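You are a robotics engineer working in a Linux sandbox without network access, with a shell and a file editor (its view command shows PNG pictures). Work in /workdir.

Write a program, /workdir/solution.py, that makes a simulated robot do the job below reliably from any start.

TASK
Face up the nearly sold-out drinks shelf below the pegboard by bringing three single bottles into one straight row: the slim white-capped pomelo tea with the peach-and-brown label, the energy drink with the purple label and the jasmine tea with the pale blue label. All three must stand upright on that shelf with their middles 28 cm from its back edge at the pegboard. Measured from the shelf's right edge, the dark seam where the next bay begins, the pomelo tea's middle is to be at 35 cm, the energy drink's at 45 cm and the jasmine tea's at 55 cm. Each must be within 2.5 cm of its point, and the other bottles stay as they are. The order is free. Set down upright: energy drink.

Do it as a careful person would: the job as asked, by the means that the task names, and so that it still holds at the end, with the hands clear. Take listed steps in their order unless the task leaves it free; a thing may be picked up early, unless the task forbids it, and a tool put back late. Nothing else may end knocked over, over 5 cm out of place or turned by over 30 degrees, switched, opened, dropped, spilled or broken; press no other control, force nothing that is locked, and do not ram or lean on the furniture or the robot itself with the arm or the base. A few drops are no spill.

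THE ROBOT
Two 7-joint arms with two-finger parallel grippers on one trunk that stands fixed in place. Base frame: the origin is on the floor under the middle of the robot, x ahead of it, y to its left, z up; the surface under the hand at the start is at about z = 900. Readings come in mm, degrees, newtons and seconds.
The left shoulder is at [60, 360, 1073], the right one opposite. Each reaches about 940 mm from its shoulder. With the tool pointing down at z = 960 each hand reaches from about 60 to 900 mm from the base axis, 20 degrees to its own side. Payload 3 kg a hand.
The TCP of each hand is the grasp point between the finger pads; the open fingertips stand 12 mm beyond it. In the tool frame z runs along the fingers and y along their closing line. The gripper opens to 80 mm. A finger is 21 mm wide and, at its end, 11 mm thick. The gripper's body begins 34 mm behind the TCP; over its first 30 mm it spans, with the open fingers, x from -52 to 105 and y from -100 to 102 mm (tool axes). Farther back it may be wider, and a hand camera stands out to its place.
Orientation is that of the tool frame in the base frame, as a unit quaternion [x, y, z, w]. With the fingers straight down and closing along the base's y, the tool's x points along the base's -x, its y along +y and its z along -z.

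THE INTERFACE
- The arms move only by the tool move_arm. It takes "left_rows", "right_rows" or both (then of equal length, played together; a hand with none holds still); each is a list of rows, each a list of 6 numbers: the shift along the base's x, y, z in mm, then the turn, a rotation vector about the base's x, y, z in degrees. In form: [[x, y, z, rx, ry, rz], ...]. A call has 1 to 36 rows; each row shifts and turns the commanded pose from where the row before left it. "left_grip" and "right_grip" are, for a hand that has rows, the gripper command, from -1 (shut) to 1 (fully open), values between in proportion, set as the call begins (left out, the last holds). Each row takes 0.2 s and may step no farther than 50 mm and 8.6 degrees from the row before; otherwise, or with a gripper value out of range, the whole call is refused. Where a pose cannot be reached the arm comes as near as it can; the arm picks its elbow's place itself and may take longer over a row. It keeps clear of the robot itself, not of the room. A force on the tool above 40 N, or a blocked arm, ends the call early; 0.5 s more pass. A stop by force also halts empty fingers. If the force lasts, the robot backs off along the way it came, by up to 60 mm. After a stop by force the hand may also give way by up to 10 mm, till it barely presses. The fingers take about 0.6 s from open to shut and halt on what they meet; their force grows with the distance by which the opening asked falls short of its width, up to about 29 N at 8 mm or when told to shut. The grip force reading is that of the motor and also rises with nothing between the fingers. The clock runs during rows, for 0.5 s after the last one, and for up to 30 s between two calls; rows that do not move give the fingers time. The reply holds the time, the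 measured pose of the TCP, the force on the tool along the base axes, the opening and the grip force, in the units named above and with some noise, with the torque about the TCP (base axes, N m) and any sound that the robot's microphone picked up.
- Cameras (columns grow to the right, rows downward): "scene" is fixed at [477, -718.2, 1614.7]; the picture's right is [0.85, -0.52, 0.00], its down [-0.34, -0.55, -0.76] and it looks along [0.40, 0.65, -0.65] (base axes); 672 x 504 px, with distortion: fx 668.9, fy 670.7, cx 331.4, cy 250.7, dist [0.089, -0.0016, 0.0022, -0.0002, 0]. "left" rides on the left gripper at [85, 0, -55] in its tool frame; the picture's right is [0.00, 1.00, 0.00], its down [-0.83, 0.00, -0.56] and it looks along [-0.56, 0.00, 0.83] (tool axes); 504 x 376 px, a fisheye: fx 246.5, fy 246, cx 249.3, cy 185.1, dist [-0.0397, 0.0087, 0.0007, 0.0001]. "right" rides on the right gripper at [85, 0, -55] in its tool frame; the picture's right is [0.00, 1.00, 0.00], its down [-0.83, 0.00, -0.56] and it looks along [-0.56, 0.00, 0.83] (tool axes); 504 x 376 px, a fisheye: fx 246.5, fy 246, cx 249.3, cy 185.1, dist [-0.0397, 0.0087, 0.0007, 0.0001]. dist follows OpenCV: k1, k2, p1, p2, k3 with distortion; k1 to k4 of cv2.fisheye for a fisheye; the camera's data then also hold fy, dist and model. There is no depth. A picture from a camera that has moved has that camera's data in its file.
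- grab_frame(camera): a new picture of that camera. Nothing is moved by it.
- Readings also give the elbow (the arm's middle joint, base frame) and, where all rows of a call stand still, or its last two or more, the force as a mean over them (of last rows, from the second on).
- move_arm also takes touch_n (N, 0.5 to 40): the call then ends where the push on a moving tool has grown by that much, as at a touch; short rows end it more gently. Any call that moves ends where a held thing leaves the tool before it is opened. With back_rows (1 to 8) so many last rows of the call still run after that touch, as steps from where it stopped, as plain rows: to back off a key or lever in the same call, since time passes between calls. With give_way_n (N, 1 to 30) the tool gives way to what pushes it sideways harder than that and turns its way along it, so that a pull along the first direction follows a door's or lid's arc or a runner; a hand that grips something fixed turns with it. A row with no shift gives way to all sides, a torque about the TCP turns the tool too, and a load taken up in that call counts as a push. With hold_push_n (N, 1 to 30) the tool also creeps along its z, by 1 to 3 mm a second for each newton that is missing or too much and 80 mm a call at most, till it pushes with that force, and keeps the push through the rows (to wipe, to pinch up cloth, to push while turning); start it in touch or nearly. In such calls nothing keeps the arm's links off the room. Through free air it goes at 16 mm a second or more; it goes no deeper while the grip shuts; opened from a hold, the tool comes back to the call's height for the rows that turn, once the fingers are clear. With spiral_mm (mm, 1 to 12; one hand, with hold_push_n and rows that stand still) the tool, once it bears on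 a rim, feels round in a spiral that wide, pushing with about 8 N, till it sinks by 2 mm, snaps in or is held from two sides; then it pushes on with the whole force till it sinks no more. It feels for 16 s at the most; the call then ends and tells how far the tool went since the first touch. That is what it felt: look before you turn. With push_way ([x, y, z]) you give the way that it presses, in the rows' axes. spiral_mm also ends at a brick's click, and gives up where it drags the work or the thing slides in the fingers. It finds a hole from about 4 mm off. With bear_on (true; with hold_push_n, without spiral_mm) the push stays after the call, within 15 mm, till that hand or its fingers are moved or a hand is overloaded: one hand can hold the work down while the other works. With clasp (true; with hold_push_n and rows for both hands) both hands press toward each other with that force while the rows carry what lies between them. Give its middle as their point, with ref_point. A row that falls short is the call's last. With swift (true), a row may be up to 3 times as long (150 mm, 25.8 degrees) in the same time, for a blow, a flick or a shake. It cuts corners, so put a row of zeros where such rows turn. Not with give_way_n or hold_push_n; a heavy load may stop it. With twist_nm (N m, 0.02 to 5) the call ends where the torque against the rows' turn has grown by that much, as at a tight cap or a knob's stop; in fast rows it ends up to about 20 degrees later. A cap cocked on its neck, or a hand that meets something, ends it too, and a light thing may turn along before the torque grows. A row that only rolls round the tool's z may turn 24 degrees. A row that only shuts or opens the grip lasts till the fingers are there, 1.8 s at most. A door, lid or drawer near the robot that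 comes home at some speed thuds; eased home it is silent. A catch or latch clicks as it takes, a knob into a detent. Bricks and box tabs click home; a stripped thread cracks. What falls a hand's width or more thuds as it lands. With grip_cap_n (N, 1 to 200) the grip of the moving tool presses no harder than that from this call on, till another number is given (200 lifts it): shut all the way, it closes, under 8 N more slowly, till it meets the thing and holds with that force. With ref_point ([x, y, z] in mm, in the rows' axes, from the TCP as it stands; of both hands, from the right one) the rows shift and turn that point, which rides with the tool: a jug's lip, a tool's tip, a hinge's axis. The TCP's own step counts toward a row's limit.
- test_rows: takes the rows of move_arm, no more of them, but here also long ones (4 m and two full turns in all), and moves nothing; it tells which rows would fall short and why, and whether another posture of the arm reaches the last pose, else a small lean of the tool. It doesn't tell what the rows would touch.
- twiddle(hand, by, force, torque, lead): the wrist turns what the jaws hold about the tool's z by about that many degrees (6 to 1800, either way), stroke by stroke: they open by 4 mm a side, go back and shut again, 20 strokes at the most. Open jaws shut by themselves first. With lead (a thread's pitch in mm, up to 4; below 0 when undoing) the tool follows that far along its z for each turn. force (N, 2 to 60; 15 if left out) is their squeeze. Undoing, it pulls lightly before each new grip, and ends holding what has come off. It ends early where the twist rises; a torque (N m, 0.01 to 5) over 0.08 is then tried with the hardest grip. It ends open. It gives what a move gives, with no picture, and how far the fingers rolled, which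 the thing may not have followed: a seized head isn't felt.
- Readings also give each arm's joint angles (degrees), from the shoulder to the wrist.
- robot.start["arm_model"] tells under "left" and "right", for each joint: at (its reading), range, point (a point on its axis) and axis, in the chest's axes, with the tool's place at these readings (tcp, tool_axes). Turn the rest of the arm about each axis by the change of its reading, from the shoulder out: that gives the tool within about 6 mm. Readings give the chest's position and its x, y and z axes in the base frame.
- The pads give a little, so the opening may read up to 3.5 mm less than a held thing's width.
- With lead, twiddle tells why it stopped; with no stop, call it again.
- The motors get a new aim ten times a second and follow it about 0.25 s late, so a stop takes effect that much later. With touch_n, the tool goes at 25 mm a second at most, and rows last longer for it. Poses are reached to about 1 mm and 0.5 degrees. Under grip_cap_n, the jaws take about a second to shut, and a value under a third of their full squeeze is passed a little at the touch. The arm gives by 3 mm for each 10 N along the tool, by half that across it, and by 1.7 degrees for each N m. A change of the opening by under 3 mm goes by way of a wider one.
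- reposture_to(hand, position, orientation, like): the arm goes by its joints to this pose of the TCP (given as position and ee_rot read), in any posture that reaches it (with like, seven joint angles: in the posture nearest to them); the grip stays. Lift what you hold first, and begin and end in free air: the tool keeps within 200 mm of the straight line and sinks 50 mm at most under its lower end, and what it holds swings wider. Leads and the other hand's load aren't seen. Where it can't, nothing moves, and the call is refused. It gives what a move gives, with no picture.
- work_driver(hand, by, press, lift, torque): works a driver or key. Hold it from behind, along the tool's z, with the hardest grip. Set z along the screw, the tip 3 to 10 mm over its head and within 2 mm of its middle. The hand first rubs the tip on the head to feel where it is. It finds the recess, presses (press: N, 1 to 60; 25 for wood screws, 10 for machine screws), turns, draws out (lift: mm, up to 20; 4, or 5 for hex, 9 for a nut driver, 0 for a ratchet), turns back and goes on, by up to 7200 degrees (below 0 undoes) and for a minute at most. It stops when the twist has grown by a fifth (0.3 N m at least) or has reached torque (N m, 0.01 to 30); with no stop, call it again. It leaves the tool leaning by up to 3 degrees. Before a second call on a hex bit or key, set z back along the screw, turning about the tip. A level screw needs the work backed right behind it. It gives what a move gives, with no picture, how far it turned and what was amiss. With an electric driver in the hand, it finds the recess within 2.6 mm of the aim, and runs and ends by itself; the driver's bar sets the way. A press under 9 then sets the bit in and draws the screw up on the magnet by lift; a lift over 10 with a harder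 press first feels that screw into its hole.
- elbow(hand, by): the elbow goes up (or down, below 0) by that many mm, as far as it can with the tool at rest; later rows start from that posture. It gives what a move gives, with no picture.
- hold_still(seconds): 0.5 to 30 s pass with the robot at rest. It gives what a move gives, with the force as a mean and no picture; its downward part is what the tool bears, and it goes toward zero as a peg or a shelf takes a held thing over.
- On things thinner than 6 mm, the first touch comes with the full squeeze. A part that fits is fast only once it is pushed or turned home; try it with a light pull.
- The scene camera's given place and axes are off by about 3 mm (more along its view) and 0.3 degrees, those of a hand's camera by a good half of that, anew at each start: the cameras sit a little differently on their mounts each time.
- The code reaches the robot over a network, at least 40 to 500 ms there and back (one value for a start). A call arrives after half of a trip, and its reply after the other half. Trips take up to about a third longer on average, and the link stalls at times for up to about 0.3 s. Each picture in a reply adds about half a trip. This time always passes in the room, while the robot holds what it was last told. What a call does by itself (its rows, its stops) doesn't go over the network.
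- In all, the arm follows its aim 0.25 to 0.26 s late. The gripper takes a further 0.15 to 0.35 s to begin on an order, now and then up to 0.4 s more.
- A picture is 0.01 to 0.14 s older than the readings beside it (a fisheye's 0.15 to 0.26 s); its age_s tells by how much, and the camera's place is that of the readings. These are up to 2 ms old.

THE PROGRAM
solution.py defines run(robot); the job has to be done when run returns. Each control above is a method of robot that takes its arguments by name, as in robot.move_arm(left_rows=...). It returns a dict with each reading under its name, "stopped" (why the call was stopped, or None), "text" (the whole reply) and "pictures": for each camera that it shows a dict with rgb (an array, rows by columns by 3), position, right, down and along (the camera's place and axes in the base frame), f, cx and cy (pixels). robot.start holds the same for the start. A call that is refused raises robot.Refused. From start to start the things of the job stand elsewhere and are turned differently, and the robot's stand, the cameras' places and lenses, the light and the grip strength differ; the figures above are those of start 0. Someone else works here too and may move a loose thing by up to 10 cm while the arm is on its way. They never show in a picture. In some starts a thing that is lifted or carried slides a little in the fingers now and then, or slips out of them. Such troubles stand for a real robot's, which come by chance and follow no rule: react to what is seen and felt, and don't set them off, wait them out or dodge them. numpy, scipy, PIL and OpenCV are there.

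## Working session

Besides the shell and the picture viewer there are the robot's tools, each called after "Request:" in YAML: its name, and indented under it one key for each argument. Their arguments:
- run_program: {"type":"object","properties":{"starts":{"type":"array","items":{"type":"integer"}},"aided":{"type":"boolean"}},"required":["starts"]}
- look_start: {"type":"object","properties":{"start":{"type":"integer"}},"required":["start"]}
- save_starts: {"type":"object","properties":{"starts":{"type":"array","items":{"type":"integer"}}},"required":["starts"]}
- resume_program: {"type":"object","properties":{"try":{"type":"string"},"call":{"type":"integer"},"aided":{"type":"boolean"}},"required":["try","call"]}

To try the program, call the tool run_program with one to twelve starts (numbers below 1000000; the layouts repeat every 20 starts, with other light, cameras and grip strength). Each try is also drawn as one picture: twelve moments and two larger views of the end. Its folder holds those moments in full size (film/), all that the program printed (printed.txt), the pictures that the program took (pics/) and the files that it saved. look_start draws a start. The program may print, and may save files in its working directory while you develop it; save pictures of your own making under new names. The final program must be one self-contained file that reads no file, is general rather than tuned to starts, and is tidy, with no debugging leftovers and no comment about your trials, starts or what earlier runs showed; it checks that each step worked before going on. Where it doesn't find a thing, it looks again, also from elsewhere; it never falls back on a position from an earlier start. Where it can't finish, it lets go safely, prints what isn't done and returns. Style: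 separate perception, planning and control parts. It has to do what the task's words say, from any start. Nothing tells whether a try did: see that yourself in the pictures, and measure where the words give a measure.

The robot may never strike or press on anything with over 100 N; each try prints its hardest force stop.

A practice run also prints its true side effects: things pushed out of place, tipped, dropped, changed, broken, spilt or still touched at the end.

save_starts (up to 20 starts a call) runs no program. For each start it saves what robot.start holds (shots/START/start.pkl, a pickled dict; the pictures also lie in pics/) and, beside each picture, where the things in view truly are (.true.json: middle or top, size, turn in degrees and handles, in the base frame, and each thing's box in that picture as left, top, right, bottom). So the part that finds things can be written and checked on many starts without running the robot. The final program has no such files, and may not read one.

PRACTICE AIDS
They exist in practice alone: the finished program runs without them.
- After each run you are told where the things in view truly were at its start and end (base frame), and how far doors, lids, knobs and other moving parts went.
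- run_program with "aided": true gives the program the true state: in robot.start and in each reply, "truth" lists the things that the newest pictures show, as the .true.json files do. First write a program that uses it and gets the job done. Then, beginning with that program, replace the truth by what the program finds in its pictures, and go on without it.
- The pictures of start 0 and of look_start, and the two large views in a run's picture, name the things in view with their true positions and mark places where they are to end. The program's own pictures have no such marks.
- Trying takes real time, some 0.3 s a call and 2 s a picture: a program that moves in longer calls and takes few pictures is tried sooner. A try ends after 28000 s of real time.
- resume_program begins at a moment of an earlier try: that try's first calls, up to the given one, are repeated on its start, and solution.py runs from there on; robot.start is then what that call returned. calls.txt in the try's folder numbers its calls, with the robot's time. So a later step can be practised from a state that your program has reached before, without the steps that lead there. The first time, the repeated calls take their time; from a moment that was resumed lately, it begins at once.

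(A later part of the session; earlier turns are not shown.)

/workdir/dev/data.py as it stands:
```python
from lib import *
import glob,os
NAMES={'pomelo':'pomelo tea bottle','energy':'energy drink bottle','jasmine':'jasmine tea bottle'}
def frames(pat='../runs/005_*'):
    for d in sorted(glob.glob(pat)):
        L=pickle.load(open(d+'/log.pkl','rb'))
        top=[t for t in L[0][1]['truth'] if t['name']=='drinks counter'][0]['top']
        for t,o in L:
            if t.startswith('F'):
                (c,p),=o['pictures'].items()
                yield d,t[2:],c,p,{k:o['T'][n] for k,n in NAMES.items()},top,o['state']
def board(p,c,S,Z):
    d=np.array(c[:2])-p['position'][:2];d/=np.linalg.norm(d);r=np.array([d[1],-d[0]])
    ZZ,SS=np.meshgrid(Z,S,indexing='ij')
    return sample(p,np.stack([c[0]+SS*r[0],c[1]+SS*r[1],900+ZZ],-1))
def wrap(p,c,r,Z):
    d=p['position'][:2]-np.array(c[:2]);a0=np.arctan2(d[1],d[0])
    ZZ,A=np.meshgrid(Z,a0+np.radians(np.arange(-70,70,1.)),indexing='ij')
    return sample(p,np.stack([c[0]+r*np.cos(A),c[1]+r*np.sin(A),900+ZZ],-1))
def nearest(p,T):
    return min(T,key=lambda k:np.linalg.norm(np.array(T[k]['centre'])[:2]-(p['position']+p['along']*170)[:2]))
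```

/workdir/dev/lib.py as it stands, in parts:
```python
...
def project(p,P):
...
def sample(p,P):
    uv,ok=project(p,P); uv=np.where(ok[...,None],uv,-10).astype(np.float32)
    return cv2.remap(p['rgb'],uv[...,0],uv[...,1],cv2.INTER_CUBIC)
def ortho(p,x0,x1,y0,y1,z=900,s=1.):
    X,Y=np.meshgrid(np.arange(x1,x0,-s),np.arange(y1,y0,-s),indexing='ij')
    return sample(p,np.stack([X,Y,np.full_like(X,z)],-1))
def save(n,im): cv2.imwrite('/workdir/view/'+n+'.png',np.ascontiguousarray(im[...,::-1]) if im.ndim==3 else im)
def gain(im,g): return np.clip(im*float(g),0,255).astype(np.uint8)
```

View /workdir/view/a.png

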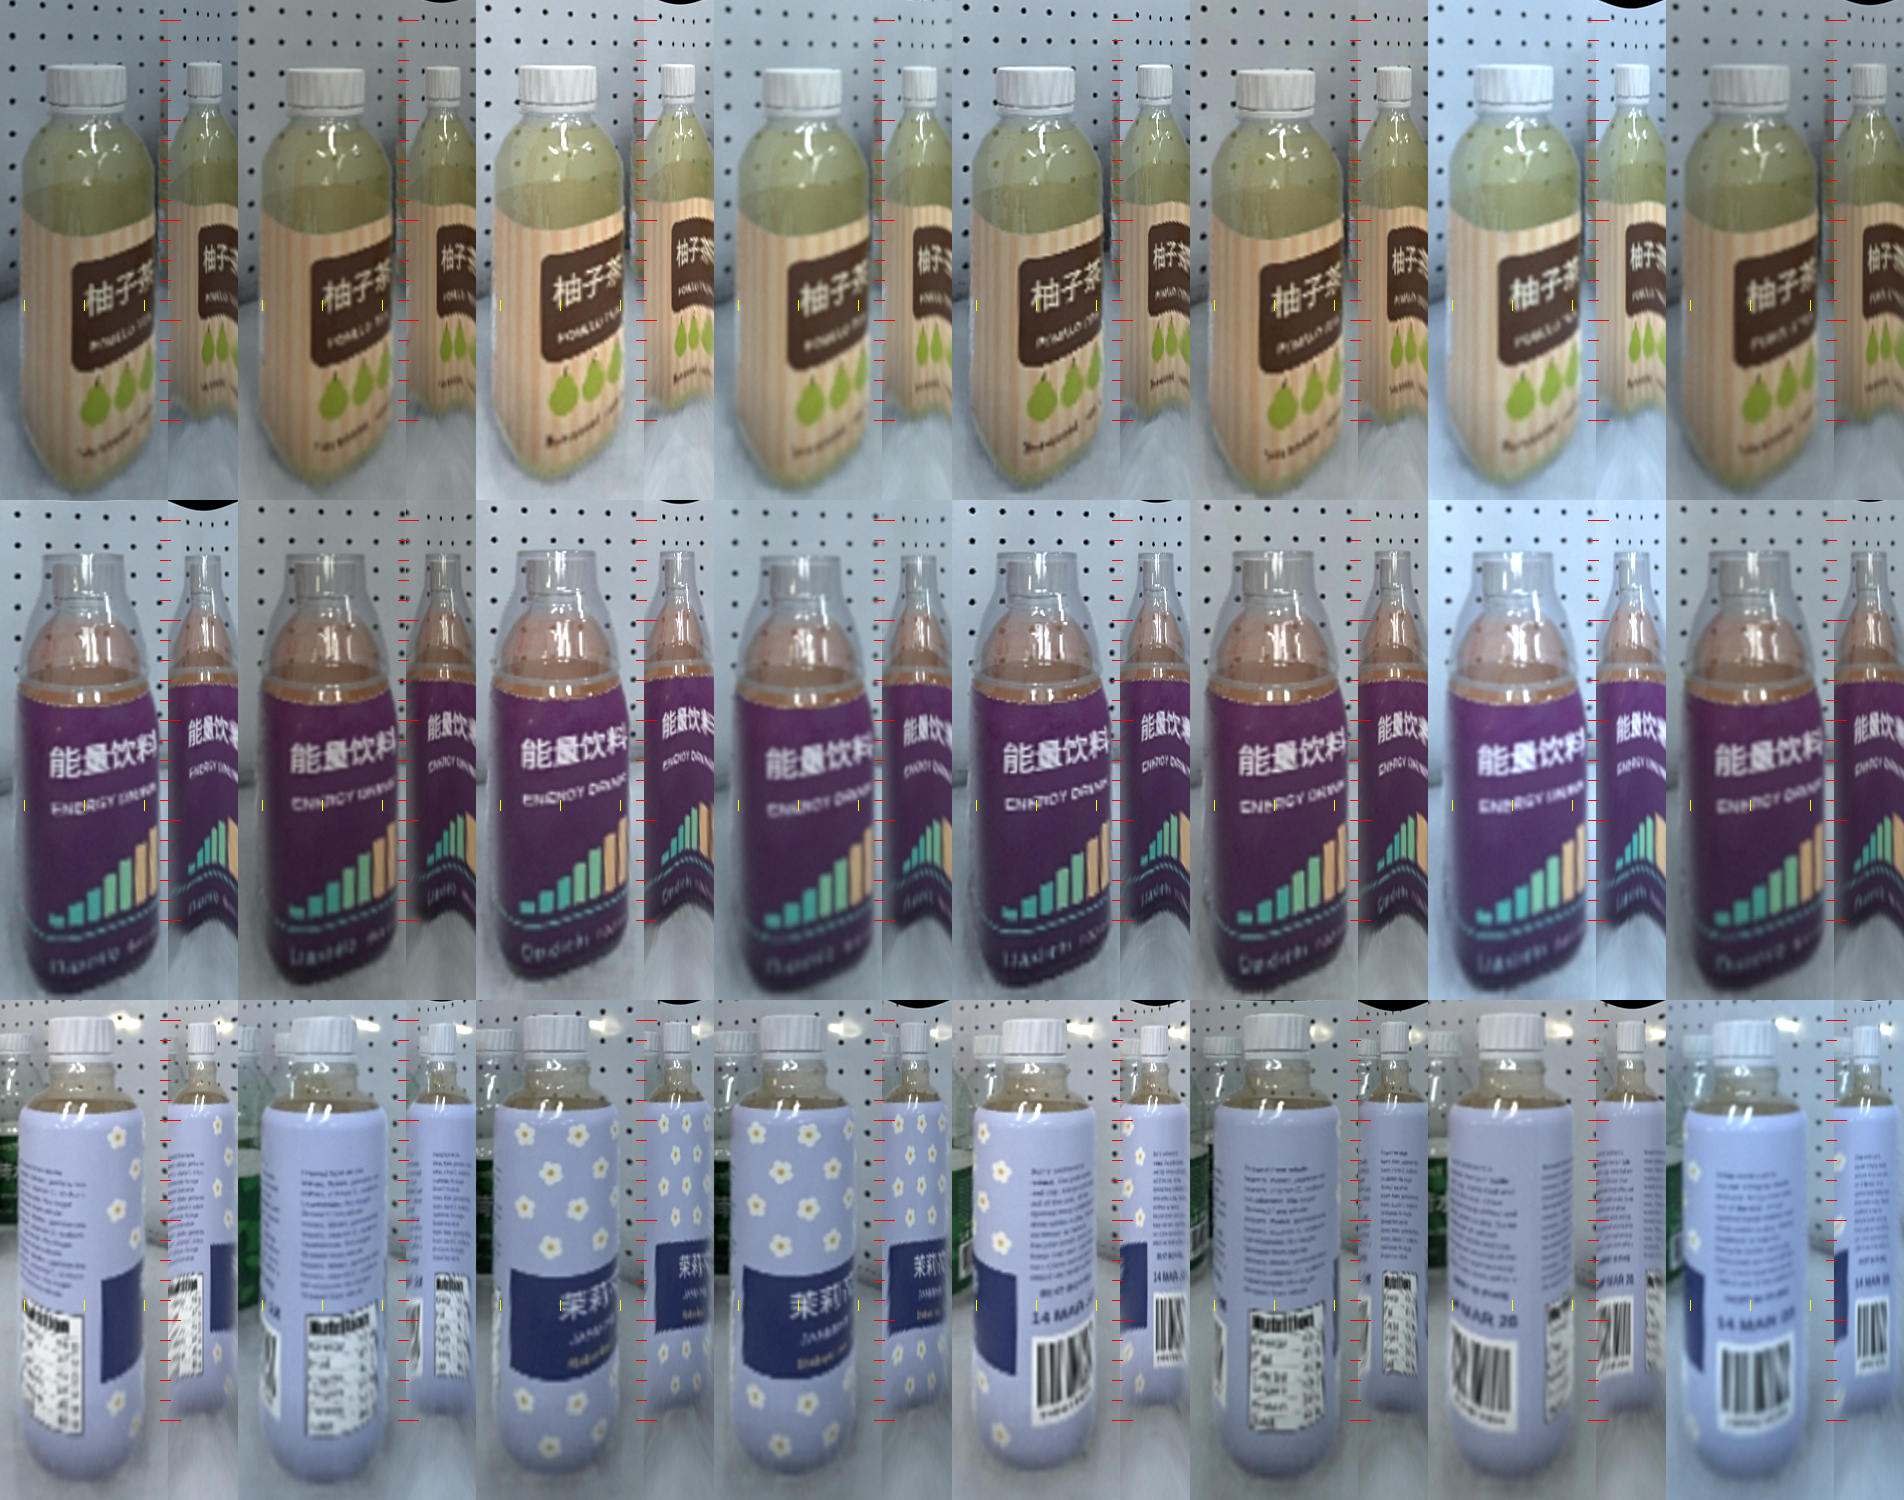

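```bash
cd /workdir/dev; cat > v5.py <<'E'
from data import *
np.set_printoptions(precision=2,suppress=True,linewidth=200)
def feat(p):
    im=cv2.GaussianBlur(p['rgb'].astype(np.float32),(0,0),.8)
    X,Y=np.meshgrid(np.arange(600,950,5.),np.arange(-600,500,5.))
    s=sample(p,np.stack([X,Y,0*X+900],-1)).reshape(-1,3).astype(float);uv,ok=project(p,np.stack([X,Y,0*X+900],-1).reshape(-1,3))
    s=s[(s.min(1)>30)&(uv[:,1]<290)]
    l=np.log(s+4);c=np.stack([l[:,0]-l[:,1],l[:,2]-l[:,1]],1);m=np.median(c,0)
    k=np.linalg.norm(c-m,axis=1)<.08
    w=np.median(s[k],0)
    n=np.log(im/w+.04)
    return np.stack([n[...,0]-n[...,1],n[...,2]-n[...,1],n.mean(-1)],-1),w
if __name__=='__main__':
    ims=[];S={k:[] for k in NAMES}
    for d,t,c,p,T,top,st in frames():
        if t in('survey','survey2','pre'):
            f,w=feat(p)
            if d[-2:] in('t2','t6') and t!='pre':
                ims.append(np.hstack([gain(p['rgb'],1.3)]+[cv2.applyColorMap(np.clip(128+f[...,i]*400,0,255).astype(np.uint8),cv2.COLORMAP_TURBO)[...,::-1] for i in(0,1)]))
            if t=='pre':
                k=nearest(p,T);q=dict(p,rgb=f.astype(np.float32))
                v=wrap(q,T[k]['centre'],30,np.arange(15,100,2.))[:,15:-15].reshape(-1,3)
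                S[k].append(np.r_[np.percentile(v[:,0],[15,50,85]),np.percentile(v[:,1],[15,50,85]),np.percentile(v[:,2],[15,50,85]),w])
    for k in S: print(k);print(np.array(S[k]))
    save('a',np.vstack([ims[i] for i in(0,1,4,5)]))
E
python3 v5.py
```

```text
pomelo
[[  0.17   0.21   0.36  -0.29  -0.23  -0.19  -1.    -0.21  -0.11  84.    93.    99.  ]
 [  0.17   0.21   0.36  -0.3   -0.24  -0.19  -1.01  -0.22  -0.12  91.    96.    97.  ]
 [  0.15   0.19   0.33  -0.27  -0.22  -0.18  -0.97  -0.22  -0.12 124.   131.   136.  ]
 [  0.16   0.2    0.32  -0.27  -0.22  -0.18  -0.89  -0.18  -0.09 106.   117.   123.  ]
 [  0.15   0.19   0.34  -0.27  -0.22  -0.18  -0.99  -0.22  -0.12 102.   111.   118.  ]
 [  0.17   0.21   0.36  -0.28  -0.22  -0.18  -1.03  -0.26  -0.15 110.   117.   119.  ]
 [  0.17   0.2    0.32  -0.25  -0.21  -0.17  -0.95  -0.23  -0.13 122.   142.   159.  ]
 [  0.17   0.21   0.35  -0.29  -0.24  -0.2   -1.01  -0.24  -0.13  94.   103.   108.  ]]
energy
[[ -0.01   0.35   0.49   0.04   0.34   0.45  -0.99  -0.87  -0.33 103.   114.   122.  ]
 [  0.     0.32   0.51   0.07   0.32   0.47  -1.03  -0.9   -0.4   91.    96.    97.  ]
 [  0.02   0.33   0.47   0.05   0.33   0.44  -1.01  -0.89  -0.37 114.   121.   126.  ]
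 [ -0.04   0.3    0.48   0.05   0.3    0.45  -0.98  -0.86  -0.34 102.   113.   119.  ]
 [  0.01   0.32   0.48   0.08   0.33   0.45  -1.    -0.88  -0.38 102.   112.   120.  ]
 [  0.01   0.35   0.49   0.06   0.34   0.46  -1.02  -0.91  -0.37 109.   116.   118.  ]
 [ -0.03   0.29   0.45   0.04   0.3    0.42  -0.97  -0.85  -0.37 124.   144.   164.  ]
 [ -0.02   0.32   0.49   0.04   0.32   0.46  -1.02  -0.89  -0.35  99.   108.   113.  ]]
jasmine
[[ -0.06  -0.02   0.02  -0.02   0.13   0.29  -0.79  -0.06   0.11 116.   121.   126.  ]
 [ -0.03  -0.01   0.01  -0.01   0.11   0.15  -0.17  -0.02   0.09 103.   113.   121.  ]
 [ -0.11  -0.02  -0.     0.11   0.15   0.47  -0.91  -0.2    0.04  91.    99.   104.  ]
 [ -0.12  -0.03  -0.01   0.1    0.14   0.47  -0.91  -0.26   0.05  92.    99.   105.  ]
 [ -0.08  -0.03  -0.01   0.     0.13   0.37  -0.78  -0.1    0.07 110.   114.   118.  ]
 [ -0.04  -0.02   0.    -0.01   0.12   0.15  -0.17  -0.02   0.11  91.    97.    99.  ]
 [ -0.02  -0.01   0.02  -0.01   0.13   0.15  -0.24  -0.06   0.05 100.   107.   110.  ]
 [ -0.04  -0.03  -0.    -0.     0.12   0.16  -0.31  -0.09   0.02 104.   120.   135.  ]
 [ -0.15  -0.04  -0.02   0.1    0.15   0.52  -1.03  -0.16   0.02  83.    91.    97.  ]]
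```

View /workdir/view/a.png

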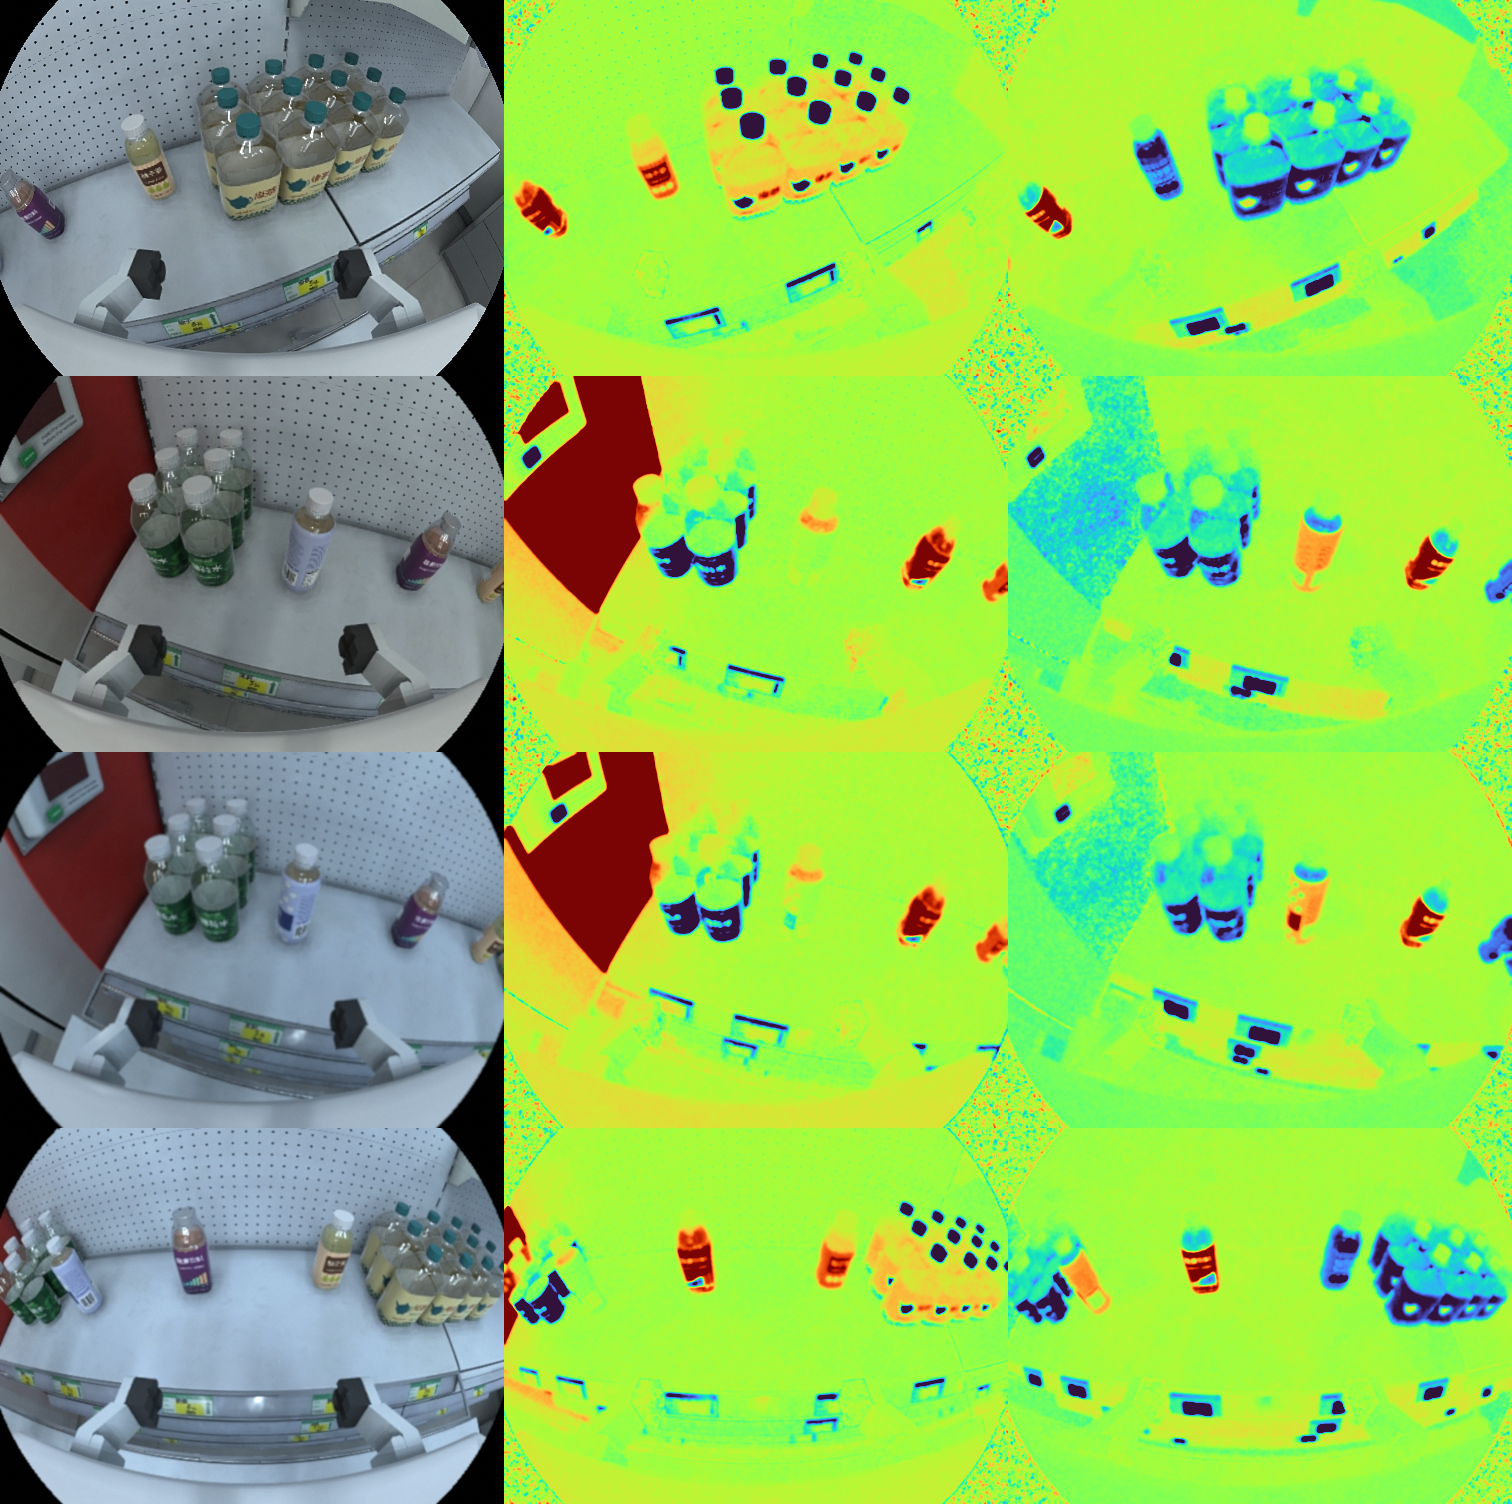

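```bash
cd /workdir/dev; cat > v6.py <<'E'
from data import *
from v5 import feat
np.set_printoptions(precision=0,suppress=True,linewidth=220)
ims=[];n=0
for d,t,c,p,T,top,st in frames():
    if t in('survey','survey2'):
        f,w=feat(p);dx,dy=top[0]-568,top[1]+60
        if top[0]==569: dx=0
        q=dict(p,rgb=f.astype(np.float32))
        o=ortho(q,900+dx,1000+dx,p['position'][1]-250,p['position'][1]+250,s=1.)
        ok=(np.abs(o[...,:2]).max(-1)<.06)
        prof=np.array([np.median(r[k,2]) for r,k in zip(o,ok)])[::-1]
        line=f"{d[-4:]} {t[-1]}{c[0]} min at {900+1+np.argmin(prof)}"
        if n%3==2 or n<6: line+=str(((prof-prof[:10].mean())*100)[24:72:3])
        if c=='right':
            o=ortho(q,600+dx,690+dx,-700+dy,-620+dy,s=1.)[...,2];pr=np.median(o,0)[::-1]
            line+=f" seam {-699+np.argmin(pr)} {pr.min()-np.median(pr):.2f}"
        print(line);n+=1
        if n in(1,2,3,10,11,12): ims.append(gain(ortho(p,540+dx,1040+dx,-800+dy,600+dy,s=1.6),1.4))
save('a',np.vstack([np.hstack([ims[i],ims[i+3]]) for i in range(3)]))
E
python3 v6.py
```

```text
art1 yr min at 948[-10. -11. -13. -14. -18. -25. -38. -48. -51. -48. -44. -40. -34. -27. -32. -36.] seam -658 -0.95
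art1 yl min at 947[ -5.  -6.  -7. -10. -15. -22. -32. -37. -37. -34. -30. -25. -19. -14. -12. -10.]
art1 2r min at 952[ -7.  -8.  -9. -11. -13. -18. -25. -34. -43. -47. -47. -45. -42. -36. -29. -26.] seam -658 -0.50
rt10 yr min at 949[-11. -13. -15. -17. -22. -30. -40. -49. -52. -48. -45. -40. -34. -27. -28. -36.] seam -658 -1.06
rt10 yl min at 946[ -8. -10. -12. -15. -22. -32. -43. -47. -46. -43. -39. -33. -27. -23. -20. -18.]
rt10 2r min at 950[ -7.  -8. -10. -12. -16. -23. -32. -41. -47. -47. -45. -42. -37. -31. -28. -25.] seam -654 -0.50
rt14 yr min at 954 seam -657 -1.10
rt14 yl min at 950
rt14 2r min at 952[ -6.  -7.  -7.  -9. -11. -15. -22. -33. -43. -47. -46. -44. -40. -34. -28. -23.] seam -654 -0.64
rt17 yr min at 947 seam -657 -0.69
rt17 yl min at 952
rt17 2r min at 946[ -9. -11. -13. -18. -26. -36. -44. -46. -46. -43. -39. -34. -28. -25. -24. -22.] seam -654 -0.30
art2 yr min at 949 seam -658 -1.13
art2 yl min at 951
art2 2r min at 950[ -7.  -8.  -9. -11. -14. -20. -30. -41. -46. -46. -45. -44. -38. -29. -25. -24.] seam -656 -0.61
art4 yr min at 951 seam -657 -1.07
art4 yl min at 952
art4 2r min at 950[ -9. -10. -12. -14. -17. -23. -34. -44. -48. -47. -45. -41. -36. -30. -25. -23.] seam -656 -0.61
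art6 yr min at 953 seam -658 -0.84
art6 yl min at 948
art6 2r min at 952[ -7.  -9. -11. -15. -19. -25. -33. -41. -45. -46. -43. -39. -33. -28. -24. -22.] seam -657 -0.39
art9 yr min at 950 seam -657 -0.63
art9 yl min at 947
art9 2r min at 952[ -8.  -9. -11. -13. -17. -22. -29. -37. -43. -45. -43. -40. -36. -31. -27. -24.] seam -657 -0.30
```

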